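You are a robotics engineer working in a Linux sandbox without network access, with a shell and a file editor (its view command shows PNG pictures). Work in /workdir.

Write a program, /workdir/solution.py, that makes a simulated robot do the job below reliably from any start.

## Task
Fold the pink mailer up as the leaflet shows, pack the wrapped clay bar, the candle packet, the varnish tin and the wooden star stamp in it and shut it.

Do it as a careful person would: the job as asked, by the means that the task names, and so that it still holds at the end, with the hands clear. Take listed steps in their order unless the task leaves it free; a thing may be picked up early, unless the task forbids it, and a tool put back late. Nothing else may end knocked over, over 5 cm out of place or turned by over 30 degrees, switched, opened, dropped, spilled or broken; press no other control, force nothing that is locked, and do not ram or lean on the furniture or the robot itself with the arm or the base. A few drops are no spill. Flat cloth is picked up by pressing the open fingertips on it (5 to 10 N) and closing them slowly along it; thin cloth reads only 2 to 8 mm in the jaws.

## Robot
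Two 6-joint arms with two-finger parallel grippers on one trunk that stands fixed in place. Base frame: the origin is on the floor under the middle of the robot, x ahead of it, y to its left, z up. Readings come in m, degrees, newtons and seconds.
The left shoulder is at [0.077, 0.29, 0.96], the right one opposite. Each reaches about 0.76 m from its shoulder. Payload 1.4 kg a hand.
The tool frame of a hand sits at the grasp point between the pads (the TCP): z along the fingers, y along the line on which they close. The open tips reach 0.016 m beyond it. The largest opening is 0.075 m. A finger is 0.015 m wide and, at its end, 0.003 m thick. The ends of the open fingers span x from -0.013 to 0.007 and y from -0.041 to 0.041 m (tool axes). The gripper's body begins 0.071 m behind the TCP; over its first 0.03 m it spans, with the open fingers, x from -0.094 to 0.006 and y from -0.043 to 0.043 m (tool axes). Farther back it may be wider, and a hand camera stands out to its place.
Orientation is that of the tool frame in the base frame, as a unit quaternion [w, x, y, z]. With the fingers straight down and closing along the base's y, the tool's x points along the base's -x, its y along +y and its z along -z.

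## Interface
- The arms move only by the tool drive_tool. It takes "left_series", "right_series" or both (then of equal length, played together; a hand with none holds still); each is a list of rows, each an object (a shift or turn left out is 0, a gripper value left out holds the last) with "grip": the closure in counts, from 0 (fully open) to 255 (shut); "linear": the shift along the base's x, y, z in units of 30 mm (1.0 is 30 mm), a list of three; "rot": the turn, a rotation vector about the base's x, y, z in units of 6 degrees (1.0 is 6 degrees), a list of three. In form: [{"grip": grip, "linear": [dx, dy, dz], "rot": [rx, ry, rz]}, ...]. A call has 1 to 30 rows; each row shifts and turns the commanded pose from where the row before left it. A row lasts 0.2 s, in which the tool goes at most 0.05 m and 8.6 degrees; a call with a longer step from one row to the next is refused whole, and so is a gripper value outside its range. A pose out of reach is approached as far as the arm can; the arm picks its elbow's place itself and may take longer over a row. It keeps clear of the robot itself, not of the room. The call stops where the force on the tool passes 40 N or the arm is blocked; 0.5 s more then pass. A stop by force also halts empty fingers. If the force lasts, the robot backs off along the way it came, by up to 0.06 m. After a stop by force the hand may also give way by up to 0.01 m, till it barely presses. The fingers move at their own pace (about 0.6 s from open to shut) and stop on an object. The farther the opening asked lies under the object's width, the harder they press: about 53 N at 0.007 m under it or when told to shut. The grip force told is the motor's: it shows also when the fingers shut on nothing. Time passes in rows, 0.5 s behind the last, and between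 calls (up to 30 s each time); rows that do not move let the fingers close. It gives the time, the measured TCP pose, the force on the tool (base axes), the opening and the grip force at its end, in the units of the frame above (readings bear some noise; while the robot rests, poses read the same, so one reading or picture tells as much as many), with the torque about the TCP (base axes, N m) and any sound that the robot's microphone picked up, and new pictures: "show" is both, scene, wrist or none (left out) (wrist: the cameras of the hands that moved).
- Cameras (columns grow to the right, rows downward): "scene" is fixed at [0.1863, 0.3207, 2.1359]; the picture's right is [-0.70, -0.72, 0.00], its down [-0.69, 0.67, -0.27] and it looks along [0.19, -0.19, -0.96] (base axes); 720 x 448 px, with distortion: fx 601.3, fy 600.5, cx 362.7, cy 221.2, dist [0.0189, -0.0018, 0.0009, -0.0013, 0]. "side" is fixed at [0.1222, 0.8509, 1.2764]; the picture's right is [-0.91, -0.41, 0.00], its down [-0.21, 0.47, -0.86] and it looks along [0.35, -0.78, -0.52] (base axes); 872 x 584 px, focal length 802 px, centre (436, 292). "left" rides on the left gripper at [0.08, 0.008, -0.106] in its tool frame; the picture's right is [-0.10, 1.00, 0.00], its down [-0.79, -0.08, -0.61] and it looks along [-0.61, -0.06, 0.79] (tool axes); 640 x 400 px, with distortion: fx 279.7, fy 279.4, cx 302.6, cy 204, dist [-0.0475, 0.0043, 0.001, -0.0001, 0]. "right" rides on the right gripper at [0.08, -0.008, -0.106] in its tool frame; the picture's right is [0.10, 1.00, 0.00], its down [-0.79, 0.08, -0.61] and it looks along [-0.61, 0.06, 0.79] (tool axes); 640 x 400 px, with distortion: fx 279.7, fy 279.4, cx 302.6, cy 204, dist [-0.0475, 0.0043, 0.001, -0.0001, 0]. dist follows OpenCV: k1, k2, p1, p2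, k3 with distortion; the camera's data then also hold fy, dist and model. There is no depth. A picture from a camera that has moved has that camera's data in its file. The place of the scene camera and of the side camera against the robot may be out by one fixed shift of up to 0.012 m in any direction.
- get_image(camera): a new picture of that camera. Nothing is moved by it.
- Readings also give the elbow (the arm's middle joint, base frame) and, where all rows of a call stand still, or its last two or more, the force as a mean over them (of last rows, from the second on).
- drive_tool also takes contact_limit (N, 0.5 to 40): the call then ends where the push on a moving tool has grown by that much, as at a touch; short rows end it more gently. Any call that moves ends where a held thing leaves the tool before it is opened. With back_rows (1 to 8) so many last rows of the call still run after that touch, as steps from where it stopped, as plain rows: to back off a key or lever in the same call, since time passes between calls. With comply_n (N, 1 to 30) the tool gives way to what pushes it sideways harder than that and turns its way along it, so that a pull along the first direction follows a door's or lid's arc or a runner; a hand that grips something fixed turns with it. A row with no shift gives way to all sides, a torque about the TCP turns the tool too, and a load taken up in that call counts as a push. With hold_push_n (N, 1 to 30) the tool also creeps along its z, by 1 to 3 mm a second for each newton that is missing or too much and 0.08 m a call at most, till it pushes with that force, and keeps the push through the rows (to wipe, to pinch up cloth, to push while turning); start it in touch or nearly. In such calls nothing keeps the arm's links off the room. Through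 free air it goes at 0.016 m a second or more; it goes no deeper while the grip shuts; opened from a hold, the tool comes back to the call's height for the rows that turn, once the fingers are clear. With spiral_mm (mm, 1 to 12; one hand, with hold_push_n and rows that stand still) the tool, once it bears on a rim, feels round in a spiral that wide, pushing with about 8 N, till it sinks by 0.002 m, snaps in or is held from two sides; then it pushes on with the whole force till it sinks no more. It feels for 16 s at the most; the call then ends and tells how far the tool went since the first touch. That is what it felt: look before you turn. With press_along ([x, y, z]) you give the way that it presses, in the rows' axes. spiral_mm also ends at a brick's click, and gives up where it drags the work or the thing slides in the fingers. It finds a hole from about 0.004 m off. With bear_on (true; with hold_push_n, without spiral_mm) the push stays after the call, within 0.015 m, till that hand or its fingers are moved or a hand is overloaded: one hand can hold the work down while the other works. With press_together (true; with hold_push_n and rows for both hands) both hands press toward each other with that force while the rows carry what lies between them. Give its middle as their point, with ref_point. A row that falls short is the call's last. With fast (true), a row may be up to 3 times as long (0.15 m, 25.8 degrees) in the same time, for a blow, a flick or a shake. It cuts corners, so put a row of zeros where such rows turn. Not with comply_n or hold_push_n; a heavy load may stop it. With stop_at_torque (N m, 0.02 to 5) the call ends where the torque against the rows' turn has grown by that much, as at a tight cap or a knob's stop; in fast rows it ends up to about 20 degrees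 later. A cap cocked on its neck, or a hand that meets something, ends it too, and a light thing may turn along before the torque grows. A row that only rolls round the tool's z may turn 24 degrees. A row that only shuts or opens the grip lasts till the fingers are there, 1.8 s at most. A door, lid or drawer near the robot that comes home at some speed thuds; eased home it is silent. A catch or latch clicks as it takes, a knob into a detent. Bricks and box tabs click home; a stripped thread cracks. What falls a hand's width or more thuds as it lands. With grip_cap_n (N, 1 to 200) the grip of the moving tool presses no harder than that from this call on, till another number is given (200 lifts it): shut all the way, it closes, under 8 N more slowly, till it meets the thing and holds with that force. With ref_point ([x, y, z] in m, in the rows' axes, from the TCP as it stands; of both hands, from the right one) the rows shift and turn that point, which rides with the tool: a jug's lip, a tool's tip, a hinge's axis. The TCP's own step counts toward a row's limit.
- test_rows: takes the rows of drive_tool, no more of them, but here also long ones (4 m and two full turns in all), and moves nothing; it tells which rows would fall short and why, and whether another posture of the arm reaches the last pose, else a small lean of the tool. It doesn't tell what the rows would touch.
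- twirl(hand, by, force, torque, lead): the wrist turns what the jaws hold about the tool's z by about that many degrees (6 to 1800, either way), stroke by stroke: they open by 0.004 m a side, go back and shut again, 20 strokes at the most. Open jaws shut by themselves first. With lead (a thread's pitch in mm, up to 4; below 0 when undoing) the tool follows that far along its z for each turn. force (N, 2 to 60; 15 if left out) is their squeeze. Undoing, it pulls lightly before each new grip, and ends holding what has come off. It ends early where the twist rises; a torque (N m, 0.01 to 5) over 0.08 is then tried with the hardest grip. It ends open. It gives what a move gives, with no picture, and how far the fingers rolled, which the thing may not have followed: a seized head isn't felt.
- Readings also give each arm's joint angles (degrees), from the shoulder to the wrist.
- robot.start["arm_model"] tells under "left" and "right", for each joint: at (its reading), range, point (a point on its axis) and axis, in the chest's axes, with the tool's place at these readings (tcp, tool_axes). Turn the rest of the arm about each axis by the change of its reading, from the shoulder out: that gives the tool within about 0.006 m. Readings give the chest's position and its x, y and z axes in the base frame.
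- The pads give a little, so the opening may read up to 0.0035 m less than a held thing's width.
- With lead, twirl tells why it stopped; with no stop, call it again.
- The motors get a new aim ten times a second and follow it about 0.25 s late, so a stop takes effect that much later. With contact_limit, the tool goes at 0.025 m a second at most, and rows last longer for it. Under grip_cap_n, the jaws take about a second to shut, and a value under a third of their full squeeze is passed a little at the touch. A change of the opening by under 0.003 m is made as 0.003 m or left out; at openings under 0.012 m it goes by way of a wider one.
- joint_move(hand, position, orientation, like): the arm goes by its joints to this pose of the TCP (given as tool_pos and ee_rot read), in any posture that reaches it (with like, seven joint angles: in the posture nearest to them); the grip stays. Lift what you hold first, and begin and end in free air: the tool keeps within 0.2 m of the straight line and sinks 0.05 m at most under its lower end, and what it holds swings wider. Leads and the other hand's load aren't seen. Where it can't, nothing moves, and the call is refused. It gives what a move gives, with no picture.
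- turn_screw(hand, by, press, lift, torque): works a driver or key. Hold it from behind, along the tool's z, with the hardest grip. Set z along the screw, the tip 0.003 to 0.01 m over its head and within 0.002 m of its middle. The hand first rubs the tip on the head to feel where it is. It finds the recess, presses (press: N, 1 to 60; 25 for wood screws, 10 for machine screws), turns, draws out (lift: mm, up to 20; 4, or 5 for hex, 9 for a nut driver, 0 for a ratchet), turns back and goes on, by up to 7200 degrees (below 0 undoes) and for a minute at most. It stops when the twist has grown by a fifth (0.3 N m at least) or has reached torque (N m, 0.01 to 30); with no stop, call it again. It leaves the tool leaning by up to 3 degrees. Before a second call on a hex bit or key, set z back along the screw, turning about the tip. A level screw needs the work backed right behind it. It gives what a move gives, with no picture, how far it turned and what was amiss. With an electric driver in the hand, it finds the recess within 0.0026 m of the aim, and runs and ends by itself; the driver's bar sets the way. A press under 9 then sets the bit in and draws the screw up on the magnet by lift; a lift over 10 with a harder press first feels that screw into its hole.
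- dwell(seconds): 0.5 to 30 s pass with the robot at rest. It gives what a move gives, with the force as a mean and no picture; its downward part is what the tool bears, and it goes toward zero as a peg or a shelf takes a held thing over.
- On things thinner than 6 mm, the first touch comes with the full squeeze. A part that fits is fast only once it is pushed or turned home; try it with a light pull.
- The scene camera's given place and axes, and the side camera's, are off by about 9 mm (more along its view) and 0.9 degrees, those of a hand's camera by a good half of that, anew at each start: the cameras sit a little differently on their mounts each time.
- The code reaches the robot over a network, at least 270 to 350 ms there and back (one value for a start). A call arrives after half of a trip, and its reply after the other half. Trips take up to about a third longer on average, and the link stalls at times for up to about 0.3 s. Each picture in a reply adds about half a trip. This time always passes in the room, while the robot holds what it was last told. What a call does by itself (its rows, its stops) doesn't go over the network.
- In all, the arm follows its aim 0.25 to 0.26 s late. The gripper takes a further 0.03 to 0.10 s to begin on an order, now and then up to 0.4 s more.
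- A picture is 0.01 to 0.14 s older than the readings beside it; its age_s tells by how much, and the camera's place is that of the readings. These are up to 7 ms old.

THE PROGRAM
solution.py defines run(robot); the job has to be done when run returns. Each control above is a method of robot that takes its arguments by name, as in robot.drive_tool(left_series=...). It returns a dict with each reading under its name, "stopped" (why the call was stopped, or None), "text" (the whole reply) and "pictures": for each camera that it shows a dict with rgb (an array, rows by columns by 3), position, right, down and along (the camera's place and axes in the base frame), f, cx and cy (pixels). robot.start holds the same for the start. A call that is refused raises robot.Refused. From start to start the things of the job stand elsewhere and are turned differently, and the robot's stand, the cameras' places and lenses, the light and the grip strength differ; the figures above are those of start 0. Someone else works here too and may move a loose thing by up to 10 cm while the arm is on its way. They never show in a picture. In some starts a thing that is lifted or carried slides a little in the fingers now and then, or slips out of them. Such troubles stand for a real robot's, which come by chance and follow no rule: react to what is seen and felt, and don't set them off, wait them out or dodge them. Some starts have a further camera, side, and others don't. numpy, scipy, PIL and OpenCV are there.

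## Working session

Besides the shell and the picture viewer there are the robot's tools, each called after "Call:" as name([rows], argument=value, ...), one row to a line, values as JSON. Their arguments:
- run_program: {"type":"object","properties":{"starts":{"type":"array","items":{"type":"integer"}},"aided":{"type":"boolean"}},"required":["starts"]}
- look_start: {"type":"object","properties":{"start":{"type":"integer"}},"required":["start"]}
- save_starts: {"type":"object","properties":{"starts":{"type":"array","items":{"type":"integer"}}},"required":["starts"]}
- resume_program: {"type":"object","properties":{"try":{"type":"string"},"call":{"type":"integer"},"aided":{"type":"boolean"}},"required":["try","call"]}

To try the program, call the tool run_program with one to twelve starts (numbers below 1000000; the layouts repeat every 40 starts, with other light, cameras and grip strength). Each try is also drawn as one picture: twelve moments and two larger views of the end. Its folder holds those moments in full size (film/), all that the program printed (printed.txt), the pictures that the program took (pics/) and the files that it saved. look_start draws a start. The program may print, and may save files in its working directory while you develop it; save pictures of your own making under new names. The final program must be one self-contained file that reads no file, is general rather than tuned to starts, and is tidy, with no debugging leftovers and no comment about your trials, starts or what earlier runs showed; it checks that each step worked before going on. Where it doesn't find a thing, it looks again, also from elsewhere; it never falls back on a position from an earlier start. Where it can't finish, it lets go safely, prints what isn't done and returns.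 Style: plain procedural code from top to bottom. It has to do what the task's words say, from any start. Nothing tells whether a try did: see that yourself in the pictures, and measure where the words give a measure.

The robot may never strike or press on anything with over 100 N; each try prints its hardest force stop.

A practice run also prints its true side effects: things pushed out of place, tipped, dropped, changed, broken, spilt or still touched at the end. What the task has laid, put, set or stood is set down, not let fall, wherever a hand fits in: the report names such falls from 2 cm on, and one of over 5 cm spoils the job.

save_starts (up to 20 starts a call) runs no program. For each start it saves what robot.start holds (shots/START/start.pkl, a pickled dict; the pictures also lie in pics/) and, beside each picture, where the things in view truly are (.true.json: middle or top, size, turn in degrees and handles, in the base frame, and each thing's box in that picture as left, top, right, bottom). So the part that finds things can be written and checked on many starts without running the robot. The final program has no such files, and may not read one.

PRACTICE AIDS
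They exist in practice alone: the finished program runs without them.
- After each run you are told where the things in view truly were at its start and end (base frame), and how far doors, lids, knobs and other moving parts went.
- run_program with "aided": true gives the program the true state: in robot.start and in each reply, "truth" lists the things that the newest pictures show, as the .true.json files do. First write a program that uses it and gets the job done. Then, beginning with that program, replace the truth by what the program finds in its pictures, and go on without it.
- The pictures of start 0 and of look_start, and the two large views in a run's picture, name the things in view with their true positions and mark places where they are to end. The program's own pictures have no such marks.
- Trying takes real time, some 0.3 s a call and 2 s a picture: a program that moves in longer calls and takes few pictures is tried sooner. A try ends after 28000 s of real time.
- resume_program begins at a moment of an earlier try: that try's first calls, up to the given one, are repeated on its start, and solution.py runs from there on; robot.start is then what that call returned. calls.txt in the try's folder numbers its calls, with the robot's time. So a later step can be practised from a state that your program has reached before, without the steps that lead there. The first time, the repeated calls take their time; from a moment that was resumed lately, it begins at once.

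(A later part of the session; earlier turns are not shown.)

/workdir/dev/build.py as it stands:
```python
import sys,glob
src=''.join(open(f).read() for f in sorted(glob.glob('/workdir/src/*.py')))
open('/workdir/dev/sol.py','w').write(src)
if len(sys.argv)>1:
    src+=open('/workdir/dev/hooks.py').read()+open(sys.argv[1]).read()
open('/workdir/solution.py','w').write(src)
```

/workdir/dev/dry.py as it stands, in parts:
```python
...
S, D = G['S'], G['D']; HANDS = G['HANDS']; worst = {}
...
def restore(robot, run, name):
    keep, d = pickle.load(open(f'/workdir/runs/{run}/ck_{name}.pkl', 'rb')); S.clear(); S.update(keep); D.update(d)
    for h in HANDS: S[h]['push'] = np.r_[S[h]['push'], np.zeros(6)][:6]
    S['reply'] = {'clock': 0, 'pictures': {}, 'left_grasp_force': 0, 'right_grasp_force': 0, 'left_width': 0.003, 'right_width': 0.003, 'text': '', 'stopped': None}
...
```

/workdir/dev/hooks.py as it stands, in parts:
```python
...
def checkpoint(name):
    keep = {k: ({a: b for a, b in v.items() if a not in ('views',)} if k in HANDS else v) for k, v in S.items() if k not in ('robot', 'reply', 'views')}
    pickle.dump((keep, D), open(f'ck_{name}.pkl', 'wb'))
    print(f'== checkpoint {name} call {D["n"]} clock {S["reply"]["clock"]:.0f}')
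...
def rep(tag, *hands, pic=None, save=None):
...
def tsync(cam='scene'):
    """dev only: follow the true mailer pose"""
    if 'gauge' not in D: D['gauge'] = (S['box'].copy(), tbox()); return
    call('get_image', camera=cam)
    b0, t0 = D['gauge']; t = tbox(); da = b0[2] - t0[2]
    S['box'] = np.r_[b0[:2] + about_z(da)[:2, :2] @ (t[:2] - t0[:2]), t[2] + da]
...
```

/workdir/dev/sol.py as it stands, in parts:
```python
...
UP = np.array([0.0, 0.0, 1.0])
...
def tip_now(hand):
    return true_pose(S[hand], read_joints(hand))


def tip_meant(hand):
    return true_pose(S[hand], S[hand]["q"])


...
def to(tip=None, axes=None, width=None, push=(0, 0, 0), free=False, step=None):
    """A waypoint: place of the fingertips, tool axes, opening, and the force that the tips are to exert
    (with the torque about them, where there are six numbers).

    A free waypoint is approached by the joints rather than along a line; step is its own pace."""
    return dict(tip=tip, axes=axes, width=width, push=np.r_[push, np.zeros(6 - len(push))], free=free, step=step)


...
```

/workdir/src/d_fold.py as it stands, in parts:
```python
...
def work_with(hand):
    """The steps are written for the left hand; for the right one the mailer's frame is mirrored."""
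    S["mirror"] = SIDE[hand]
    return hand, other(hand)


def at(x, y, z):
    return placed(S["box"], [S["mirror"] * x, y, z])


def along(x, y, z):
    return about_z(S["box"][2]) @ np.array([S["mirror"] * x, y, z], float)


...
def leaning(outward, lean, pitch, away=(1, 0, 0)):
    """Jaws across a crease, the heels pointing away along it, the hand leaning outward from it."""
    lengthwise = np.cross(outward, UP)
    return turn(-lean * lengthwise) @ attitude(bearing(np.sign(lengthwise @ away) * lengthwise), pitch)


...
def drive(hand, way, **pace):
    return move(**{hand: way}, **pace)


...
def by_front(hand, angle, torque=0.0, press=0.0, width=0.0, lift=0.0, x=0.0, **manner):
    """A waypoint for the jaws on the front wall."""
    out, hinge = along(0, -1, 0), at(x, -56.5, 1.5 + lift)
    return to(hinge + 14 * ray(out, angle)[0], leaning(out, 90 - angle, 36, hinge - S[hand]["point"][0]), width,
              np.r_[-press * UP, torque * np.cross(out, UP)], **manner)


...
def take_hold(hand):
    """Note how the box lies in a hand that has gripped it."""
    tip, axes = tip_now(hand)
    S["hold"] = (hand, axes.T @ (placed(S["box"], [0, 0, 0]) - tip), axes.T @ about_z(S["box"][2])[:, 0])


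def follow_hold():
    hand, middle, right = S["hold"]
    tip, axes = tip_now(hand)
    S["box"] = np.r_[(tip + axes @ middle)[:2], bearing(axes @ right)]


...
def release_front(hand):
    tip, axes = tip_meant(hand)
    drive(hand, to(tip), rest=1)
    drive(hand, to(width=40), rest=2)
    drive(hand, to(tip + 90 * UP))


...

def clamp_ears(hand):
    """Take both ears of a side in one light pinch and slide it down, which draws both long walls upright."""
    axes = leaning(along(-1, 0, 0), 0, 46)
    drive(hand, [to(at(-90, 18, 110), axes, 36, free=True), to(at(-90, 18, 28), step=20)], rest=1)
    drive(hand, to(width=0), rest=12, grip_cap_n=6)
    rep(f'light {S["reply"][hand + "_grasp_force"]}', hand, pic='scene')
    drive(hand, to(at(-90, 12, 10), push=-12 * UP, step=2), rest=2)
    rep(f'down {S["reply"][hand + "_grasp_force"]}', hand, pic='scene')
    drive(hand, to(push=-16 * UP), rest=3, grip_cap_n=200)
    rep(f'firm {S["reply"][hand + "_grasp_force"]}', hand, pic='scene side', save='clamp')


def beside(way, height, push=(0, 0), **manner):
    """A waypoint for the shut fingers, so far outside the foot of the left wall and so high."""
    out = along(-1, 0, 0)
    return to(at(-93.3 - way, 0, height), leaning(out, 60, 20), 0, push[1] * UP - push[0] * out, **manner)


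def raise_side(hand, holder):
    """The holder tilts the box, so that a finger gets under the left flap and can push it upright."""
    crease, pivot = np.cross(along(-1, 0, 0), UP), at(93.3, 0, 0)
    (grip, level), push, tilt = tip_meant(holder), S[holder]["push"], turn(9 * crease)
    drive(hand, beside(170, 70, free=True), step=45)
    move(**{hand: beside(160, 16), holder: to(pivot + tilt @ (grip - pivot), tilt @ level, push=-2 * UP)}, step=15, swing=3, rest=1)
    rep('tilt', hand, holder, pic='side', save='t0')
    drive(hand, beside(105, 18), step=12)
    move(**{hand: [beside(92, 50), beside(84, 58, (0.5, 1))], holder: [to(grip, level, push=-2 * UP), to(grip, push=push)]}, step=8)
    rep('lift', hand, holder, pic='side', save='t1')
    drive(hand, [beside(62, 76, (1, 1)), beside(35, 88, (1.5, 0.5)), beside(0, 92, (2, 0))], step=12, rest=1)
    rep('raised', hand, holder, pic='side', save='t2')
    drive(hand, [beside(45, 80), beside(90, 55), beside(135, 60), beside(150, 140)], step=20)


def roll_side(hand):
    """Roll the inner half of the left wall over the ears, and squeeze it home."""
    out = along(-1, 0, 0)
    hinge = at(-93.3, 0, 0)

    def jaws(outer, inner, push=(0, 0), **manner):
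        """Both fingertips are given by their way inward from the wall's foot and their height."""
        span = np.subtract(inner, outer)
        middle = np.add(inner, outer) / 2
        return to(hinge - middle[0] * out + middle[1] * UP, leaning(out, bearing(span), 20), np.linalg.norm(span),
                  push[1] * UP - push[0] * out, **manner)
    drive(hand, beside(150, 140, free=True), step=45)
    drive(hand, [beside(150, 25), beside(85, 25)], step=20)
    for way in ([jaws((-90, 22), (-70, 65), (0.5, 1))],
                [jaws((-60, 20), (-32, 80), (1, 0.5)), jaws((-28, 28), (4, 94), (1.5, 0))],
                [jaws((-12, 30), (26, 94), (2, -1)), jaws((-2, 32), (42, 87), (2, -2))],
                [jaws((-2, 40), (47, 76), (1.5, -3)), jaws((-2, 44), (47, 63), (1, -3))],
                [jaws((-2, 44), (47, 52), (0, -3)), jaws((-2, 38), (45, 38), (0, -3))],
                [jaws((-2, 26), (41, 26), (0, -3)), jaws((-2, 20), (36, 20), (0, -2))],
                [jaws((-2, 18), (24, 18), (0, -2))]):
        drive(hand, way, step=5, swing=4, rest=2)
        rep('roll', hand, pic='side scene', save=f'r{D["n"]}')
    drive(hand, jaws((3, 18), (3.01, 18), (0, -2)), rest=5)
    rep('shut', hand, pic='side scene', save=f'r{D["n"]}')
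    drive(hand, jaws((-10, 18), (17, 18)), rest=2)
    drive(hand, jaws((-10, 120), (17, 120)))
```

Call:
resume_program(try="045_start13", call=126, aided=true)

```text
start 13: the program ran to its end; ended at 453 s after 118 calls; force stops 0; side effects: kit box right inner is still touched; kit box left inner is still touched; kit box left front ear is still touched; picture: runs/054_start13/film.png
truly, at the start (base frame, m): pink mailer middle [0.466, -0.103, 0.741], turned -84.0 degrees; wrapped clay bar middle [0.591, 0.197, 0.749], turned 14.0 degrees; pink mailer inside top [0.47, -0.103, 0.743], turned -84.0 degrees; candle packet middle [0.428, 0.214, 0.749], turned 76.0 degrees; varnish tin middle [0.506, -0.365, 0.749], turned 58.0 degrees; wooden star stamp middle [0.551, -0.446, 0.749], turned -12.0 degrees; pink mailer right front ear middle [0.393, -0.226, 0.741], turned to -0.0 degrees (shut 90.0, open 0.0); pink mailer front wall middle [0.381, -0.112, 0.741], turned to 0.0 degrees (shut 90.0, open 0.0); pink mailer right outer wall middle [0.478, -0.225, 0.741], turned to -0.0 degrees (shut 90.0, open 0.0); pink mailer right wall top middle [0.482, -0.258, 0.741], turned to 0.0 degrees (shut 90.0, open 0.0); pink mailer right inner wall middle [0.485, -0.29, 0.741], turned to 0.0 degrees (shut 90.0, open 0.0); pink mailer left front ear middle [0.37, 0.003, 0.741], turned to -0.0 degrees (shut 90.0, open 0.0); pink mailer right back ear middle [0.562, -0.209, 0.741], turned to 0.0 degrees (shut 90.0, open 0.0); pink mailer left wall top middle [0.45, 0.052, 0.741], turned to 0.0 degrees (shut 90.0, open 0.0); pink mailer left outer wall middle [0.454, 0.019, 0.741], turned to -0.0 degrees (shut 90.0, open 0.0); pink mailer left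 inner wall middle [0.447, 0.084, 0.741], turned to 0.0 degrees (shut 90.0, open 0.0)
truly, at the end (base frame, m): pink mailer middle [0.451, 0.01, 0.76], turned -84.0 degrees; wrapped clay bar middle [0.586, 0.223, 0.749], turned -13.0 degrees; pink mailer inside top [0.455, 0.011, 0.762], turned -84.0 degrees; candle packet middle [0.483, 0.25, 0.749], turned 118.0 degrees; varnish tin middle [0.506, -0.365, 0.749], turned 58.0 degrees; wooden star stamp middle [0.551, -0.446, 0.749], turned -12.0 degrees; pink mailer left inner wall middle [0.437, 0.148, 0.775], turned to -7.3 degrees (shut 90.0, open 0.0); pink mailer left wall top middle [0.436, 0.158, 0.744], turned to 115.4 degrees (shut 90.0, open 0.0); pink mailer left outer wall middle [0.439, 0.131, 0.741], turned to 11.3 degrees (shut 90.0, open 0.0); pink mailer right inner wall middle [0.458, -0.055, 0.87], turned to 0.8 degrees (shut 90.0, open 0.0); pink mailer right wall top middle [0.459, -0.065, 0.839], turned to 2.7 degrees (shut 90.0, open 0.0); pink mailer right outer wall middle [0.46, -0.073, 0.807], turned to 93.4 degrees (shut 90.0, open 0.0); pink mailer right front ear middle [0.395, -0.075, 0.814], turned to 94.8 degrees (shut 90.0, open 0.0); pink mailer left back ear middle [0.508, 0.116, 0.776], turned to 78.6 degrees (shut 90.0, open 0.0); pink mailer left front ear middle [0.378, 0.095, 0.779], turned to 98.2 degrees (shut 90.0, open 0.0); pink mailer right back ear middle [0.526, -0.062, 0.813], turned to 93.7 degrees (shut 90.0, open 0.0)
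truly, parts that move: pink mailer right front ear turns from 90 (shut) to 0 (open) degrees: -0 at the start, -11.7 to 172 on the way, 94.8 at the end; pink mailer front wall turns from 90 (shut) to 0 (open) degrees: 0 at the start, 0 to 140.5 on the way, 79.5 at the end; pink mailer right outer wall turns from 90 (shut) to 0 (open) degrees: -0 at the start, -0 to 135.1 on the way, 93.4 at the end; pink mailer right wall top turns from 90 (shut) to 0 (open) degrees: 0 at the start, -0.1 to 15.1 on the way, 2.7 at the end; pink mailer right inner wall turns from 90 (shut) to 0 (open) degrees: 0 at the start, 0 to 8.4 on the way, 0.8 at the end; pink mailer left front ear turns from 90 (shut) to 0 (open) degrees: -0 at the start, -11.7 to 172 on the way, 98.2 at the end; pink mailer right back ear turns from 90 (shut) to 0 (open) degrees: 0 at the start, -10.2 to 158.9 on the way, 93.7 at the end; pink mailer left wall top turns from 90 (shut) to 0 (open) degrees: 0 at the start, -0.1 to 115.4 on the way, 115.4 at the end
```

```bash
cd /workdir; cat runs/054*/out.txt | sed -E 's/ R\[[^]]*\]//g; s/ +/ /g'
```

```text
[138] ear 158 |r [ 54.2 -52.3 28.3] e[ -2.8 -10.9 -1.2] F[-1 -1 -2] w0 | M[433. 6. -88.] z2 t0 RFE=172 F=81 LFE=-1 RBE=-10 B=74
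[141] ear | M[433. 6. -88.] z2 t0 F=82 LFE=-1 RFE=94 B=74 LBE=-10
[146] ear 158 |r [56.2 54.9 37.4] e[-0.8 13.7 8. ] F[-3 3 -4] w0 | M[433. 6. -88.] z2 t0 RBE=157 F=82 LFE=-1 B=55 RFE=94 LID=-33
[149] ear | M[433. 6. -88.] z2 t0 F=82 LFE=-1 RBE=85 RFE=94 B=58
 box ears [436.6 -4.7 -89.6] err [3.5 0.2 0.1]
[153] tilt |r [253.1 -0.9 14.4] e[-0.2 -0.9 -1.6] F[-1 0 -1] w0 |l [-46.4 -62.8 32.2] e[-5.7 -3.3 -1.6] F[-3 -2 9] w2 | M[433. 14. -88.] z17 t7 F=81 LFE=-1 LO=2 LT=4 RFE=94 B=60 LBE=-7
[156] lift |r [178.9 0.3 56.9] e[ 1.6 0.4 -1.1] F[-3 2 0] w0 |l [-42. -63.3 19.6] e[-6. -3.8 -5.6] F[ 3 1 -19] w2 | M[434. 11. -88.] z2 t0 RI=8 F=81 RT=9 LFE=-1 RO=25 LO=1 RFE=94 RBE=85 LT=1 B=60
[158] raised |r [90.7 -0.8 92.6] e[-2.6 -0.7 0.7] F[-2 1 -1] w0 |l [-41.8 -63.4 19.6] e[-5.8 -3.8 -5.5] F[ 3 1 -19] w2 | M[434. 10. -88.] z2 t0 RI=5 RT=6 F=81 LFE=-1 RO=87 RFE=94 RBE=88 LO=1 LT=1 B=60
 box raised [436.6 -1.6 -89.2] err [ 2.5 -0.7 0.5]
== checkpoint half call 163 clock 319
[173] ear 158 |l [-56.1 -52.2 29.5] e[ 1. -10.8 -0. ] F[ 1 -1 -2] w0 | M[435. 10. -87.] z1 t0 LFE=172 F=81 RFE=94 LO=1 RO=42 RT=1 LT=1 RBE=85 LBE=-7 B=62
[176] ear | M[435. 10. -87.] z1 t0 F=81 RFE=94 RO=42 RT=1 RBE=85 LFE=95 RI=1 LT=1 B=62 LO=1
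[181] ear 158 |l [-57.2 54. 38.6] e[-0.2 12.8 9.2] F[ 3 4 -6] w0 | M[435. 10. -87.] z1 t0 LBE=151 F=81 RFE=94 B=53 LFE=95 RO=42 LO=1 RT=1 LID=-34
[184] ear | M[435. 10. -87.] z1 t0 F=81 RFE=94 RO=42 RT=1 LBE=82 RBE=85 RI=1 LFE=95 LT=1
 box ears [436.9 -1.6 -89.3] err [ 1.7 -0.7 -0.5]
[189] nudge |l [-80.3 63. 26.3] e[-4.2 -1.9 -3.7] F[ 3 -2 0] w0 | M[434. 11. -87.] z2 t0 LBE=82 F=82 RFE=94 B=92 RO=42 LT=1 LFE=95 RBE=88
 box nudge [435.8 -1.1 -88.8] err [ 1.6 -1.2 -0. ]
[194] tilt |l [-255.7 -2.7 13.9] e[-2.4 -2.6 -2.1] F[ 2 2 -2] w0 |r [ 44.3 -61.8 27.7] e[ 4.5 -3.2 -6.2] F[ 4 -2 8] w2 | M[433. 6. -87.] z14 t8 F=81 RFE=94 RO=42 RBE=85 RT=1 LT=1 B=77 RI=1 LFE=95
[197] lift |l [-180.3 -0.3 58.2] e[-3. -0.2 0.2] F[3 2 0] w0 |r [ 37.6 -60.4 17. ] e[ 2.4 -1.7 -8.2] F[ 0 0 -13] w2 | M[439. 11. -87.] z1 t0 LI=7 F=80 RFE=94 LT=8 LO=31 RO=42 RBE=85 RT=1 LFE=95 LBE=82
[199] raised |l [-92.7 -2.6 94.8] e[ 0.7 -2.5 2.8] F[ 4 2 -1] w0 |r [ 37.5 -60.7 16.7] e[ 2.3 -2.1 -8.5] F[ 0 0 -13] w2 | M[439. 11. -87.] z1 t0 LI=5 LT=6 F=80 RFE=94 LO=90 LFE=95 LBE=89 RO=42 RBE=85 RT=1
 box raised [439. -0.1 -88.8] err [-0.2 -0.1 -0.1]
== checkpoint raised call 201 clock 389
[205] light 4.5 |l [-139.2 13.3 22.6] e[-49.1 -4.5 -5.3] F[ 7 2 -5] w11 | M[453. 10. -84.] z1 t0 LI=1 LT=100 LO=9 F=89 RFE=94 LBE=79 LFE=95 RO=42 RBE=85 RT=1
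[207] down 6.0 |l [-143.1 11. 11.5] e[-53.1 -0.9 1.5] F[ 7 0 -15] w8 | M[453. 10. -84.] z1 t0 LI=-3 LT=110 F=89 RFE=94 LBE=79 LFE=95 RO=42 RBE=85 RT=1
[210] firm 6.9 |l [-143.7 10.3 10.5] e[-53.6 -1.5 0.6] F[ 6 -1 -19] w8 | M[453. 10. -84.] z1 t0 LI=-5 LT=112 F=89 RFE=94 LBE=79 LFE=95 RO=42 RBE=85 RT=1
 box clamp [439.3 -0.4 -88.8] err [-13.9 2. -3.1]
== checkpoint clamp call 214 clock 411
[219] roll |r [171.2 -1.2 45.2] e[-2.1 -1.1 1.7] F[1 0 2] w48 | M[452. 9. -84.] z5 t2 LI=-6 LT=114 LO=2 RI=1 RT=1 LBE=79 LFE=95 RO=43 RFE=94 RBE=85
[222] roll |r [104. -0.4 61.4] e[-1.3 -0.3 0.4] F[-3 1 -1] w74 | M[452. 10. -84.] z15 t9 LI=-7 LT=114 LO=8 RFE=94 RO=88 RT=1 LBE=79 LFE=95 RI=1 RBE=89
[225] roll |r [83. 3.1 67.8] e[9.7 3.2 8.4] F[-12 4 -10] w71 | M[452. 10. -84.] z19 t11 LI=-7 LT=114 LO=10 RO=108 RT=9 RFE=152 LBE=79 LFE=95 RI=1 RBE=150
[228] roll |r [91. 15. 54.1] e[20.1 15.1 0.7] F[ -7 1 -12] w52 | M[452. 9. -84.] z2 t0 LI=-7 LT=115 RT=8 RO=117 RI=1 LBE=79 RFE=157 LFE=95 RBE=156
[231] roll |r [82.7 15.3 57.6] e[10.8 15.5 19.7] F[ -4 1 -10] w49 | M[452. 9. -84.] z1 t0 LI=-7 LT=115 RT=10 RO=126 RI=1 LBE=79 RFE=158 LFE=95 RBE=157
[234] roll |r [72.9 16.1 49.9] e[-3.5 16.2 30. ] F[ -3 6 -20] w37 | M[452. 9. -84.] z1 t0 LI=-7 LT=115 RT=15 RO=132 RI=1 RFE=148 LBE=79 LFE=95 RBE=147
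[237] roll |r [66.5 17.8 48.3] e[-15.8 17.9 30.3] F[ -1 4 -12] w26 | M[452. 9. -84.] z1 t0 LI=-7 LT=115 RT=11 RI=1 RO=135 RFE=144 LBE=79 RBE=145 LFE=95
[240] shut |r [61.7 17.9 46.6] e[-28.7 18. 28.6] F[ 2 3 -9] w0 | M[452. 9. -84.] z1 t0 LI=-7 RT=3 LT=115 RI=1 RO=133 RFE=142 LBE=79 RBE=142 LFE=95
[244] | M[451. 10. -84.] z20 t12 LI=-7 LT=115 LO=11 RI=1 RT=3 RO=93 RFE=95 LBE=79 LFE=98 RBE=94
== checkpoint side call 244 clock 452
```

```bash
cd /workdir; export OMP_NUM_THREADS=1 OPENBLAS_NUM_THREADS=1
sed -i 's/to(at(-90, 18, 110), axes, 36, free=True)/to(at(-90, 18, 155), axes, 36, free=True)/; s/beside(135, 60), beside(150, 140)\], step=20)/beside(135, 60), beside(150, 165)], step=20)/; s/beside(150, 140, free=True)/beside(150, 165, free=True)/' src/d_fold.py
cat > dev/e3.py <<'E'
def chk(tag):
    follow_hold(); a=S['box'].copy(); tsync(); print('   box',tag,a,'err',a-S['box']); S['box']=a
def run(robot):
    restore(robot,'054_start13','raised')
    hand, holder = work_with('left')
    drive(hand, beside(150,165))
    drive(holder, by_front(holder, 91, 100, 12, lift=10, x=35), rest=1)
    clamp_ears(hand)
    take_hold(hand)
    release_front(holder); chk('clamp')
    checkpoint('clamp')
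    hand, holder = work_with('right')
    D['tolerant']=True
    drive(hand, to(tip_meant(hand)[0]+60*UP))
    roll_side(hand)
    rep('',pic='side scene',save='E'); checkpoint('side')
E
python3 dev/build.py dev/e3.py; python3 dev/dry.py
```

```text
rows 168
```

Call:
resume_program(try="054_start13", call=201, aided=true)

```text
start 13: the program ran to its end; ended at 456 s after 45 calls; force stops 0; side effects: kit box left front ear is still touched; kit box left back ear is still touched; kit box front is still touched; picture: runs/055_start13/film.png
truly, at the start (base frame, m): pink mailer middle [0.466, -0.103, 0.741], turned -84.0 degrees; wrapped clay bar middle [0.591, 0.197, 0.749], turned 14.0 degrees; pink mailer inside top [0.47, -0.103, 0.743], turned -84.0 degrees; candle packet middle [0.428, 0.214, 0.749], turned 76.0 degrees; varnish tin middle [0.506, -0.365, 0.749], turned 58.0 degrees; wooden star stamp middle [0.551, -0.446, 0.749], turned -12.0 degrees; pink mailer right front ear middle [0.393, -0.226, 0.741], turned to -0.0 degrees (shut 90.0, open 0.0); pink mailer front wall middle [0.381, -0.112, 0.741], turned to 0.0 degrees (shut 90.0, open 0.0); pink mailer right outer wall middle [0.478, -0.225, 0.741], turned to -0.0 degrees (shut 90.0, open 0.0); pink mailer right wall top middle [0.482, -0.258, 0.741], turned to 0.0 degrees (shut 90.0, open 0.0); pink mailer right inner wall middle [0.485, -0.29, 0.741], turned to 0.0 degrees (shut 90.0, open 0.0); pink mailer left front ear middle [0.37, 0.003, 0.741], turned to -0.0 degrees (shut 90.0, open 0.0); pink mailer right back ear middle [0.562, -0.209, 0.741], turned to 0.0 degrees (shut 90.0, open 0.0); pink mailer left wall top middle [0.45, 0.052, 0.741], turned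 to 0.0 degrees (shut 90.0, open 0.0); pink mailer left outer wall middle [0.454, 0.019, 0.741], turned to -0.0 degrees (shut 90.0, open 0.0); pink mailer left inner wall middle [0.447, 0.084, 0.741], turned to 0.0 degrees (shut 90.0, open 0.0)
truly, at the end (base frame, m): pink mailer middle [0.45, 0.014, 0.742], turned -85.0 degrees; wrapped clay bar middle [0.586, 0.223, 0.749], turned -13.0 degrees; pink mailer inside top [0.454, 0.015, 0.743], turned -85.0 degrees; candle packet middle [0.483, 0.25, 0.749], turned 118.0 degrees; varnish tin middle [0.506, -0.365, 0.749], turned 58.0 degrees; wooden star stamp middle [0.551, -0.446, 0.749], turned -12.0 degrees; pink mailer left outer wall middle [0.439, 0.129, 0.761], turned to 42.0 degrees (shut 90.0, open 0.0); pink mailer left front ear middle [0.409, 0.101, 0.771], turned to 89.1 degrees (shut 90.0, open 0.0); pink mailer left back ear middle [0.472, 0.107, 0.769], turned to 89.5 degrees (shut 90.0, open 0.0); pink mailer left wall top middle [0.437, 0.153, 0.783], turned to 1.3 degrees (shut 90.0, open 0.0); pink mailer right inner wall middle [0.459, -0.089, 0.808], turned to 64.0 degrees (shut 90.0, open 0.0); pink mailer left inner wall middle [0.435, 0.176, 0.806], turned to 1.3 degrees (shut 90.0, open 0.0); pink mailer right wall top middle [0.461, -0.115, 0.792], turned to 37.2 degrees (shut 90.0, open 0.0); pink mailer front wall middle [0.392, 0.009, 0.771], turned to 87.8 degrees (shut 90.0, open 0.0); pink mailer right front ear middle [0.425, -0.078, 0.771], turned to 89.7 degrees (shut 90.0, open 0.0); pink mailer right lid wing middle [0.544, -0.081, 0.848], turned to 0.1 degrees (shut 90.0, open 0.0)
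truly, parts that move: pink mailer right front ear turns from 90 (shut) to 0 (open) degrees: -0 at the start, -1.2 to 172 on the way, 89.7 at the end; pink mailer front wall turns from 90 (shut) to 0 (open) degrees: 0 at the start, 0 to 88.2 on the way, 87.8 at the end; pink mailer right outer wall turns from 90 (shut) to 0 (open) degrees: -0 at the start, -0 to 90.5 on the way, 89.3 at the end; pink mailer right wall top turns from 90 (shut) to 0 (open) degrees: 0 at the start, -0.1 to 69.1 on the way, 37.2 at the end; pink mailer right inner wall turns from 90 (shut) to 0 (open) degrees: 0 at the start, 0 to 114.8 on the way, 64 at the end; pink mailer left front ear turns from 90 (shut) to 0 (open) degrees: -0 at the start, -1.3 to 172 on the way, 89.1 at the end; pink mailer right back ear turns from 90 (shut) to 0 (open) degrees: 0 at the start, -10.2 to 156.9 on the way, 89.5 at the end; pink mailer left wall top turns from 90 (shut) to 0 (open) degrees: 0 at the start, -0.1 to 7.7 on the way, 1.3 at the end
```

```bash
cd /workdir; cat runs/055*/out.txt | sed -E 's/ R\[[^]]*\]//g; s/ +/ /g'
```

```text
[206] light 7.8 |l [-92.1 15.5 24.7] e[-1.9 -2.3 -3.1] F[ 0 1 -1] w3 | M[450. 16. -83.] z1 t0 LO=43 LFE=94 LBE=96 F=88 RFE=94 LT=1 LI=1 RO=42 RBE=85 B=75
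[208] down 7.9 |l [-94.8 6.3 7.4] e[-4.7 -5.6 -2.5] F[ 0 0 -10] w3 | M[450. 16. -83.] z1 t0 LO=43 LFE=90 LBE=91 F=88 RFE=94 LT=1 LI=1 RO=42 RBE=88 B=92
[211] firm 54.7 |l [-97.7 4. 5.5] e[-7.5 -7.8 -4.3] F[ 1 -1 -13] w2 | M[450. 16. -83.] z1 t0 LO=43 LFE=90 LBE=91 F=88 RFE=94 LT=1 LI=1 RO=42 RBE=88 B=92
 box clamp [439.8 -0.6 -88.7] err [-10.6 -5.3 -4. ]
== checkpoint clamp call 215 clock 412
[221] roll |r [170.9 -0.4 44.3] e[-2.3 -0.3 0.9] F[1 1 3] w47 | M[450. 15. -84.] z2 t0 LO=43 LFE=90 LBE=90 RI=1 LT=1 RT=1 RO=44 LI=1 RFE=94 F=88
[224] roll |r [104.5 -1.1 60.3] e[-0.8 -1. -0.7] F[-3 1 -2] w73 | M[449. 15. -84.] z2 t0 LO=43 LFE=89 LBE=90 RT=3 RFE=94 RO=90 RI=2 LT=1 RBE=90 LI=1
[227] roll |r [73.5 0.2 59.3] e[ 0.2 0.3 -0.2] F[-3 1 -4] w70 | M[450. 15. -84.] z2 t0 RT=50 LO=42 LFE=89 RI=11 LBE=90 RFE=94 RO=90 LT=1 RBE=90 LI=1
[230] roll |r [69.8 0.9 53.6] e[-1.1 1. 0.2] F[-3 1 -9] w53 | M[450. 15. -84.] z2 t0 RT=69 LO=42 LFE=90 RI=24 LBE=90 RFE=94 RO=90 LT=1 RBE=90 LI=1
[233] roll |r [69.1 2.1 38.5] e[-2.7 2.2 0.5] F[ 0 0 -4] w47 | M[450. 15. -84.] z1 t0 RI=64 RT=65 LO=42 LFE=89 RFE=94 RO=90 LBE=90 LT=1 RBE=90 LI=1
[236] roll |r [73.8 2. 19.8] e[-2.6 2.1 -0.2] F[ 0 2 -8] w38 | M[450. 15. -84.] z1 t0 RFE=94 RI=84 RO=90 LO=42 LFE=89 RT=65 LBE=90 RBE=90 LT=1 F=88
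[239] roll |r [79.3 1.4 16.6] e[-3.1 1.5 -1.3] F[ 0 0 -2] w26 | M[450. 15. -84.] z1 t0 RFE=94 RI=96 RO=90 LO=42 LFE=89 LBE=90 RT=65 RBE=90 LT=1 LI=1
[242] shut |r [88. 0.2 15.2] e[-2.4 0.4 -2.7] F[ 0 0 -1] w8 | M[450. 14. -85.] z1 t0 RFE=90 RO=90 RI=115 LO=42 LFE=89 LBE=90 RT=65 RBE=90 LT=1 LI=1
[246] | M[450. 14. -85.] z2 t0 LO=42 LFE=89 LBE=90 LT=1 RI=64 LI=1 RT=37 F=88 RFE=90
== checkpoint side call 246 clock 455
```

```bash
cd /workdir; export OMP_NUM_THREADS=1 OPENBLAS_NUM_THREADS=1
python3 - <<'E'
s=open('src/d_fold.py').read()
a=s.index('                [jaws((-2, 26), (41, 26)')
s=s[:a]+'''                [jaws((-2, 32), (40, 32), (0, -2)), jaws((-2, 32), (24, 32), (0, -1))]):
        drive(hand, way, step=5, swing=4, rest=2)
        rep('roll', hand, pic='side', save=f'r{D["n"]}')
    drive(hand, jaws((3, 32), (3.01, 32)), rest=8, grip_cap_n=11)
    rep(f'shut {S["reply"][hand + "_grasp_force"]}', hand, pic='side scene', save=f'r{D["n"]}')
    for z, f in ((28, 12), (20, 18), (12, 22)):
        drive(hand, jaws((3, z), (3.01, z), (0, -f)), step=3, rest=2)
        rep(f'slide {S["reply"][hand + "_grasp_force"]}', hand, pic='scene')
    drive(hand, jaws((3, 12), (3.01, 12)))
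    drive(hand, jaws((-10, 18), (17, 18)), rest=2, grip_cap_n=200)
    drive(hand, jaws((-10, 120), (17, 120)))
'''
open('src/d_fold.py','w').write(s)
E
cat > dev/e3.py <<'E'
def run(robot):
    restore(robot,'055_start13','clamp')
    tsync()
    hand, holder = work_with('right')
    D['tolerant']=True
    drive(hand, to(tip_meant(hand)[0]+60*UP))
    roll_side(hand)
    rep('',pic='side scene',save='E'); checkpoint('side')
E
python3 dev/build.py dev/e3.py; python3 dev/dry.py
```

```text
rows 123
```

Call:
resume_program(try="055_start13", call=215, aided=true)

```text
start 13: the program ran to its end; ended at 460 s after 30 calls; force stops 0; side effects: kit box left front ear is still touched; kit box left back ear is still touched; kit box front is still touched; picture: runs/056_start13/film.png
truly, at the start (base frame, m): pink mailer middle [0.466, -0.103, 0.741], turned -84.0 degrees; wrapped clay bar middle [0.591, 0.197, 0.749], turned 14.0 degrees; pink mailer inside top [0.47, -0.103, 0.743], turned -84.0 degrees; candle packet middle [0.428, 0.214, 0.749], turned 76.0 degrees; varnish tin middle [0.506, -0.365, 0.749], turned 58.0 degrees; wooden star stamp middle [0.551, -0.446, 0.749], turned -12.0 degrees; pink mailer right front ear middle [0.393, -0.226, 0.741], turned to -0.0 degrees (shut 90.0, open 0.0); pink mailer front wall middle [0.381, -0.112, 0.741], turned to 0.0 degrees (shut 90.0, open 0.0); pink mailer right outer wall middle [0.478, -0.225, 0.741], turned to -0.0 degrees (shut 90.0, open 0.0); pink mailer right wall top middle [0.482, -0.258, 0.741], turned to 0.0 degrees (shut 90.0, open 0.0); pink mailer right inner wall middle [0.485, -0.29, 0.741], turned to 0.0 degrees (shut 90.0, open 0.0); pink mailer left front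 ear middle [0.37, 0.003, 0.741], turned to -0.0 degrees (shut 90.0, open 0.0); pink mailer right back ear middle [0.562, -0.209, 0.741], turned to 0.0 degrees (shut 90.0, open 0.0); pink mailer left wall top middle [0.45, 0.052, 0.741], turned to 0.0 degrees (shut 90.0, open 0.0); pink mailer left outer wall middle [0.454, 0.019, 0.741], turned to -0.0 degrees (shut 90.0, open 0.0); pink mailer left inner wall middle [0.447, 0.084, 0.741], turned to 0.0 degrees (shut 90.0, open 0.0)
truly, at the end (base frame, m): pink mailer middle [0.45, 0.015, 0.742], turned -84.0 degrees; wrapped clay bar middle [0.586, 0.223, 0.749], turned -13.0 degrees; pink mailer inside top [0.454, 0.015, 0.743], turned -84.0 degrees; candle packet middle [0.483, 0.25, 0.749], turned 118.0 degrees; varnish tin middle [0.506, -0.365, 0.749], turned 58.0 degrees; wooden star stamp middle [0.551, -0.446, 0.749], turned -12.0 degrees; pink mailer left outer wall middle [0.439, 0.129, 0.761], turned to 42.3 degrees (shut 90.0, open 0.0); pink mailer left front ear middle [0.409, 0.101, 0.771], turned to 89.3 degrees (shut 90.0, open 0.0); pink mailer left back ear middle [0.472, 0.107, 0.769], turned to 89.8 degrees (shut 90.0, open 0.0); pink mailer left wall top middle [0.436, 0.154, 0.784], turned to 1.2 degrees (shut 90.0, open 0.0); pink mailer right inner wall middle [0.46, -0.088, 0.807], turned to 68.1 degrees (shut 90.0, open 0.0); pink mailer left inner wall middle [0.434, 0.176, 0.806], turned to 1.3 degrees (shut 90.0, open 0.0); pink mailer right lid wing middle [0.545, -0.08, 0.848], turned to 0.1 degrees (shut 90.0, open 0.0); pink mailer right wall top middle [0.463, -0.114, 0.792], turned to 36.6 degrees (shut 90.0, open 0.0); pink mailer front wall middle [0.393, 0.009, 0.771],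 turned to 87.8 degrees (shut 90.0, open 0.0); pink mailer right front ear middle [0.426, -0.078, 0.771], turned to 89.7 degrees (shut 90.0, open 0.0)
truly, parts that move: pink mailer right front ear turns from 90 (shut) to 0 (open) degrees: -0 at the start, -0 to 96.5 on the way, 89.7 at the end; pink mailer front wall turns from 90 (shut) to 0 (open) degrees: 0 at the start, 0 to 88.2 on the way, 87.8 at the end; pink mailer right outer wall turns from 90 (shut) to 0 (open) degrees: -0 at the start, -0 to 90.6 on the way, 89.1 at the end; pink mailer right wall top turns from 90 (shut) to 0 (open) degrees: 0 at the start, 0 to 68.1 on the way, 36.6 at the end; pink mailer right inner wall turns from 90 (shut) to 0 (open) degrees: 0 at the start, 0 to 115.5 on the way, 68.1 at the end; pink mailer left front ear turns from 90 (shut) to 0 (open) degrees: -0 at the start, -0 to 95 on the way, 89.3 at the end; pink mailer right back ear turns from 90 (shut) to 0 (open) degrees: 0 at the start, 0 to 95.6 on the way, 87.9 at the end; pink mailer left wall top turns from 90 (shut) to 0 (open) degrees: 0 at the start, 0 to 1.4 on the way, 1.2 at the end
```

```bash
cd /workdir; cat runs/056*/out.txt | sed -E 's/ R\[[^]]*\]//g; s/ +/ /g'
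```

```text
[221] roll |r [170.9 0.4 44.4] e[-2.4 0.5 0.9] F[1 0 3] w47 | M[450. 15. -84.] z2 t0 LO=43 LFE=90 RI=1 LBE=90 RT=1 LT=1 RO=46 LI=1 RBE=88 RFE=94 F=88
[223] roll |r [104.8 -0. 59.5] e[-0.5 0. -1.4] F[-3 1 -1] w73 | M[449. 15. -84.] z2 t0 LO=43 LFE=89 RT=6 LBE=90 RO=90 RI=5 LT=1 RFE=94 RBE=90 LI=1
[225] roll |r [73. 1.4 58.3] e[-0.3 1.5 -1.1] F[-3 0 -4] w70 | M[450. 15. -84.] z2 t0 RT=54 LO=43 RI=11 LFE=90 RO=90 LBE=90 RFE=94 RBE=90 LT=1 LI=1
[227] roll |r [70.5 1.7 53.1] e[-0.4 1.8 -0.4] F[-3 1 -9] w53 | M[450. 15. -84.] z2 t0 RT=68 RI=25 LO=42 LFE=90 LBE=90 RO=90 RFE=94 RBE=90 LT=1 LI=1
[229] roll |r [71.5 2.7 38.1] e[-0.4 2.8 0.1] F[ 0 0 -4] w48 | M[450. 15. -84.] z1 t0 RI=64 RT=64 LO=42 LFE=89 RO=91 LBE=90 RBE=95 RFE=96 LT=1 LI=1 B=92
[231] roll |r [83.1 4. 32.9] e[0.7 4.1 0.9] F[ 0 0 -1] w26 | M[450. 15. -84.] z1 t0 RI=90 RT=64 RO=90 LO=42 LFE=89 RBE=91 RFE=94 LBE=90 LT=1 LI=1 B=92
[234] shut 17.8 |r [91.4 3.7 31.6] e[ 1.1 3.8 -0.3] F[0 0 1] w9 | M[450. 15. -84.] z2 t0 RI=116 RO=90 RT=64 LO=42 LFE=90 RBE=90 RFE=90 LBE=90 LT=1 LI=1
[236] slide 18.0 |r [91.3 1.5 27. ] e[ 1. 1.6 -1. ] F[ -1 2 -18] w9 | M[450. 15. -84.] z1 t0 RI=116 RO=90 RT=64 LO=42 LFE=90 RBE=90 RFE=90 LBE=90 LT=1 LI=1
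[238] slide 17.2 |r [91.9 -1.3 23.6] e[ 1.6 -1.2 3.6] F[ -1 3 -27] w9 | M[450. 15. -84.] z1 t0 RI=115 RO=90 RT=65 LO=42 LFE=90 RBE=90 RFE=90 LBE=90 LT=1 LI=1
[240] slide 20.0 |r [92.9 -3.7 13.4] e[ 2.6 -3.6 1.5] F[ -1 3 -30] w9 | M[450. 15. -84.] z1 t0 RI=114 RO=90 RT=66 LO=42 LFE=90 RBE=90 RFE=90 LBE=90 LT=1 LI=1
[245] | M[450. 15. -84.] z2 t0 LO=42 LFE=89 LBE=90 LT=1 RI=68 LI=1 RT=37 F=88 RFE=90 B=92
== checkpoint side call 245 clock 459
```

```bash
cd /workdir; export OMP_NUM_THREADS=1 OPENBLAS_NUM_THREADS=1
python3 - <<'E'
s=open('src/d_fold.py').read()
a=s.index('def clamp_ears'); b=s.index('def beside')
s=s[:a]+'''def clamp_ears(hand):
    """Take both ears of a side in one light pinch and ease it down, which draws the back wall upright."""
    axes = leaning(along(-1, 0, 0), 0, 46)
    drive(hand, [to(at(-90, 18, 155), axes, 36, free=True), to(at(-90, 18, 28), step=20)], rest=1)
    drive(hand, to(width=0), rest=12, grip_cap_n=6)
    rep(f'light {S["reply"][hand + "_grasp_force"]}', hand, pic='scene')
    start, goal, push = tip_now(hand)[0], tip_meant(hand)[0] + along(0, -5, -10), 3.0
    for _ in range(8):
        drive(hand, to(goal, push=-push * UP, step=3), rest=1)
        short = 11 - (start - tip_now(hand)[0])[2]
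        rep(f'down {short:.1f} {push:.1f}', hand, pic='scene')
        if short < 1:
            break
        push += min(0.6 * short, 3)
    drive(hand, to(push=-push * UP), rest=3, grip_cap_n=200)
    drive(hand, to(push=-14 * UP), rest=1)
    rep(f'firm {S["reply"][hand + "_grasp_force"]}', hand, pic='scene side', save='clamp')


'''+s[b:]
s=s.replace("((28, 12), (20, 18), (12, 22))","((26, 14), (18, 20))").replace("grip_cap_n=11","grip_cap_n=6").replace("jaws((3, 12), (3.01, 12))","jaws((3, 18), (3.01, 18))")
open('src/d_fold.py','w').write(s)
E
cat > dev/e3.py <<'E'
def chk(tag):
    follow_hold(); a=S['box'].copy(); tsync(); print('   box',tag,a,'err',a-S['box']); S['box']=a
def run(robot):
    restore(robot,'054_start13','raised')
    hand, holder = work_with('left')
    drive(hand, beside(150,165))
    drive(holder, by_front(holder, 89, 40, 12, lift=10, x=35), rest=1); chk('front')
    clamp_ears(hand)
    take_hold(hand)
    release_front(holder); chk('clamp')
    tsync()
    checkpoint('clamp')
    hand, holder = work_with('right')
    D['tolerant']=True
    drive(hand, to(tip_meant(hand)[0]+60*UP))
    roll_side(hand)
    rep('',pic='side scene',save='E'); checkpoint('side')
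E
python3 dev/build.py dev/e3.py; python3 dev/dry.py
```

```text
rows 179
```

Call:
resume_program(try="054_start13", call=201, aided=true)

```text
start 13: the program ran to its end; ended at 475 s after 59 calls; force stops 0; side effects: kit box left front ear is still touched; kit box left back ear is still touched; picture: runs/057_start13/film.png
truly, at the start (base frame, m): pink mailer middle [0.466, -0.103, 0.741], turned -84.0 degrees; wrapped clay bar middle [0.591, 0.197, 0.749], turned 14.0 degrees; pink mailer inside top [0.47, -0.103, 0.743], turned -84.0 degrees; candle packet middle [0.428, 0.214, 0.749], turned 76.0 degrees; varnish tin middle [0.506, -0.365, 0.749], turned 58.0 degrees; wooden star stamp middle [0.551, -0.446, 0.749], turned -12.0 degrees; pink mailer right front ear middle [0.393, -0.226, 0.741], turned to -0.0 degrees (shut 90.0, open 0.0); pink mailer front wall middle [0.381, -0.112, 0.741], turned to 0.0 degrees (shut 90.0, open 0.0); pink mailer right outer wall middle [0.478, -0.225, 0.741], turned to -0.0 degrees (shut 90.0, open 0.0); pink mailer right wall top middle [0.482, -0.258, 0.741], turned to 0.0 degrees (shut 90.0, open 0.0); pink mailer right inner wall middle [0.485, -0.29, 0.741], turned to 0.0 degrees (shut 90.0, open 0.0); pink mailer left front ear middle [0.37, 0.003, 0.741], turned to -0.0 degrees (shut 90.0, open 0.0); pink mailer right back ear middle [0.562, -0.209, 0.741], turned to 0.0 degrees (shut 90.0, open 0.0); pink mailer left wall top middle [0.45, 0.052, 0.741], turned to 0.0 degrees (shut 90.0, open 0.0); pink mailer left outer wall middle [0.454, 0.019, 0.741], turned to -0.0 degrees (shut 90.0, open 0.0); pink mailer left inner wall middle [0.447, 0.084, 0.741], turned to 0.0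 degrees (shut 90.0, open 0.0)
truly, at the end (base frame, m): pink mailer middle [0.457, -0.02, 0.747], turned -82.0 degrees; wrapped clay bar middle [0.586, 0.223, 0.749], turned -13.0 degrees; pink mailer inside top [0.461, -0.019, 0.749], turned -82.0 degrees; candle packet middle [0.483, 0.25, 0.749], turned 118.0 degrees; varnish tin middle [0.506, -0.365, 0.749], turned 58.0 degrees; wooden star stamp middle [0.551, -0.446, 0.749], turned -12.0 degrees; pink mailer left back ear middle [0.483, 0.079, 0.775], turned to 82.8 degrees (shut 90.0, open 0.0); pink mailer left outer wall middle [0.442, 0.095, 0.76], turned to 42.8 degrees (shut 90.0, open 0.0); pink mailer left wall top middle [0.438, 0.12, 0.781], turned to 1.1 degrees (shut 90.0, open 0.0); pink mailer left front ear middle [0.407, 0.07, 0.774], turned to 80.2 degrees (shut 90.0, open 0.0); pink mailer left inner wall middle [0.435, 0.144, 0.803], turned to 1.2 degrees (shut 90.0, open 0.0); pink mailer right inner wall middle [0.471, -0.119, 0.82], turned to 66.4 degrees (shut 90.0, open 0.0); pink mailer right front ear middle [0.432, -0.112, 0.785], turned to 90.8 degrees (shut 90.0, open 0.0); pink mailer right wall top middle [0.474, -0.145, 0.805], turned to 34.9 degrees (shut 90.0, open 0.0); pink mailer back wall middle [0.52, -0.01, 0.776], turned to 76.5 degrees (shut 90.0, open 0.0); pink mailer right back ear middle [0.508, -0.104, 0.786], turned to 85.5 degrees (shut 90.0, open 0.0)
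truly, parts that move: pink mailer right front ear turns from 90 (shut) to 0 (open) degrees: -0 at the start, -0 to 96.5 on the way, 90.8 at the end; pink mailer front wall turns from 90 (shut) to 0 (open) degrees: 0 at the start, 0 to 88 on the way, 88 at the end; pink mailer right outer wall turns from 90 (shut) to 0 (open) degrees: -0 at the start, -0 to 90.6 on the way, 89.4 at the end; pink mailer right wall top turns from 90 (shut) to 0 (open) degrees: 0 at the start, 0 to 67.2 on the way, 34.9 at the end; pink mailer right inner wall turns from 90 (shut) to 0 (open) degrees: 0 at the start, 0 to 112.5 on the way, 66.4 at the end; pink mailer left front ear turns from 90 (shut) to 0 (open) degrees: -0 at the start, -0 to 96.4 on the way, 80.2 at the end; pink mailer right back ear turns from 90 (shut) to 0 (open) degrees: 0 at the start, 0 to 100.4 on the way, 85.5 at the end; pink mailer left wall top turns from 90 (shut) to 0 (open) degrees: 0 at the start, 0 to 1.4 on the way, 1.1 at the end
```

```bash
cd /workdir; cat runs/057*/out.txt | sed -E 's/ R\[[^]]*\]//g; s/ +/ /g'
```

```text
 box front [451. 0.5 -88.7] err [ 3.7 -3.3 -3. ]
[207] light 8.3 |l [-95.4 15.9 24.5] e[-5.3 -1.9 -3.3] F[ 1 1 -1] w3 | M[449. 14. -84.] z1 t0 LBE=89 LO=44 LFE=94 F=87 RFE=94 LT=1 LI=1 RO=42 B=76 RBE=85
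[209] down 10.6 3.0 |l [-94.4 15.2 24.1] e[-4.2 2.4 6.4] F[ 1 1 -4] w3 | M[449. 14. -84.] z1 t0 LBE=89 LO=44 LFE=95 F=87 RFE=94 LT=1 LI=1 RO=42 B=76 RBE=85
[211] down 10.5 6.0 |l [-94.2 15.1 24.1] e[-3.9 2.3 6.3] F[ 1 1 -7] w3 | M[449. 14. -84.] z1 t0 LBE=89 LO=44 LFE=95 F=87 RFE=94 LT=1 LI=1 RO=42 B=76 RBE=85
[213] down 10.2 9.0 |l [-94.7 14.9 23.8] e[-4.5 2.2 6. ] F[ 1 0 -9] w3 | M[449. 14. -84.] z1 t0 LBE=89 LO=44 LFE=95 F=87 RFE=94 LT=1 LI=1 RO=42 B=76 RBE=85
[215] down 10.0 12.0 |l [-95.1 14.7 23.5] e[-4.9 2. 5.8] F[ 1 0 -12] w3 | M[449. 14. -84.] z1 t0 LBE=89 LO=44 LFE=95 F=87 RFE=94 LT=1 LI=1 RO=42 B=76 RBE=85
[217] down 8.8 15.0 |l [-96.1 14. 22.3] e[-5.9 1.3 4.6] F[ 1 0 -15] w3 | M[449. 14. -84.] z1 t0 LBE=90 LO=44 LFE=95 F=88 RFE=94 LT=1 LI=1 RO=42 B=76 RBE=85
[219] down 4.6 18.0 |l [-97.5 12.1 18.1] e[-7.3 -0.6 0.4] F[ 1 -1 -17] w3 | M[449. 14. -84.] z1 t0 LBE=90 LO=44 LFE=95 F=88 RFE=94 LT=1 LI=1 RO=42 B=76 RBE=85
[221] down 2.2 20.8 |l [-99.4 9.9 15.7] e[-9.2 -2.8 -2.1] F[ 0 -1 -19] w3 | M[449. 14. -84.] z1 t0 LBE=90 LO=44 LFE=96 F=88 RFE=94 LT=1 LI=1 RO=42 B=76 RBE=85
[223] down 1.9 22.1 |l [-99.7 9.4 15.4] e[-9.5 -3.3 -2.4] F[ 0 -1 -21] w3 | M[449. 14. -84.] z1 t0 LBE=90 LO=44 LFE=96 F=88 RFE=94 LT=1 LI=1 RO=42 B=76 RBE=85
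[227] firm 54.2 |l [-95.6 14.1 21.7] e[-5.2 1.5 4.1] F[ 1 0 -14] w2 | M[449. 13. -84.] z1 t0 LBE=90 LO=44 LFE=95 F=88 RFE=94 LT=1 LI=1 RO=42 B=76 RBE=85
 box clamp [451.3 0.4 -88.7] err [ 2. -1.3 -2.9]
== checkpoint clamp call 232 clock 426
[237] roll |r [171.7 -0.5 45.7] e[-1.6 -0.4 2.2] F[1 0 2] w47 | M[449. 13. -85.] z2 t0 LBE=90 LO=44 RI=1 LFE=95 RT=1 LT=1 RO=45 LI=1 B=76 RFE=94 RBE=85
[239] roll |r [104.6 -0.5 59.9] e[-0.7 -0.5 -1.1] F[-3 1 -2] w73 | M[449. 13. -85.] z2 t0 LBE=90 RT=5 LO=44 RO=90 RI=4 LFE=96 LT=1 RFE=94 RBE=90 LI=1 B=76
[241] roll |r [73.2 0.5 58.1] e[-0.1 0.5 -1.4] F[-3 1 -4] w70 | M[449. 13. -85.] z1 t0 RT=51 LBE=90 RI=12 LO=44 RO=91 LFE=96 RFE=96 LT=1 RBE=95 LI=1 B=76
[243] roll |r [69.5 1.7 53.3] e[-1.3 1.8 -0.1] F[-3 2 -9] w53 | M[449. 13. -85.] z1 t0 RT=67 RI=26 LBE=90 LO=44 RO=91 LFE=96 RFE=96 LT=1 RBE=100 LI=1 F=88
[245] roll |r [70.5 2. 36.5] e[-1.3 2.1 -1.5] F[ 0 0 -3] w47 | M[449. 13. -85.] z1 t0 RI=74 RT=54 LBE=90 RO=90 LO=44 RFE=94 RBE=95 LFE=96 LT=1 LI=1 F=88
[247] roll |r [81.3 3.3 36.9] e[-1.1 3.4 5. ] F[ 0 1 -2] w27 | M[449. 13. -85.] z1 t0 RI=105 RT=43 RO=90 LBE=90 LO=44 RFE=94 RBE=90 LFE=96 LT=1 LI=1 F=88
[250] shut 6.4 |r [82.9 4.4 37.4] e[-7.5 4.5 5.4] F[ 1 1 -1] w27 | M[449. 13. -85.] z1 t0 RI=107 RT=41 RO=89 LBE=90 LO=44 RFE=94 RBE=89 LFE=96 LT=1 LI=1
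[252] slide 6.3 |r [82.9 1.3 29. ] e[-7.4 1.4 3.1] F[ 0 2 -21] w27 | M[449. 13. -85.] z1 t0 RI=108 RT=42 RO=89 LBE=90 LO=44 RFE=94 RBE=89 LFE=96 LT=1 LI=1
[254] slide 8.9 |r [81.8 -2.1 14.4] e[-8.5 -2. -3.5] F[ 0 1 -24] w30 | M[449. 13. -85.] z1 t0 RI=111 RO=89 LBE=90 RT=42 LO=44 RFE=93 RBE=89 LFE=96 LT=1 LI=1
 ! 257 drive_tool stopped in row 5 (right hand): the held thing left the tool; the commanded pose is now the measured one
 ! 258 drive_tool stopped in row 4 (left hand): the arm was blocked; the commanded pose is now the measured one
[260] | M[457. -20. -82.] z7 t3 LBE=83 LO=43 LT=1 LFE=80 LI=1 RI=66 RFE=91 RT=35 B=76 RBE=86
== checkpoint side call 260 clock 474
```

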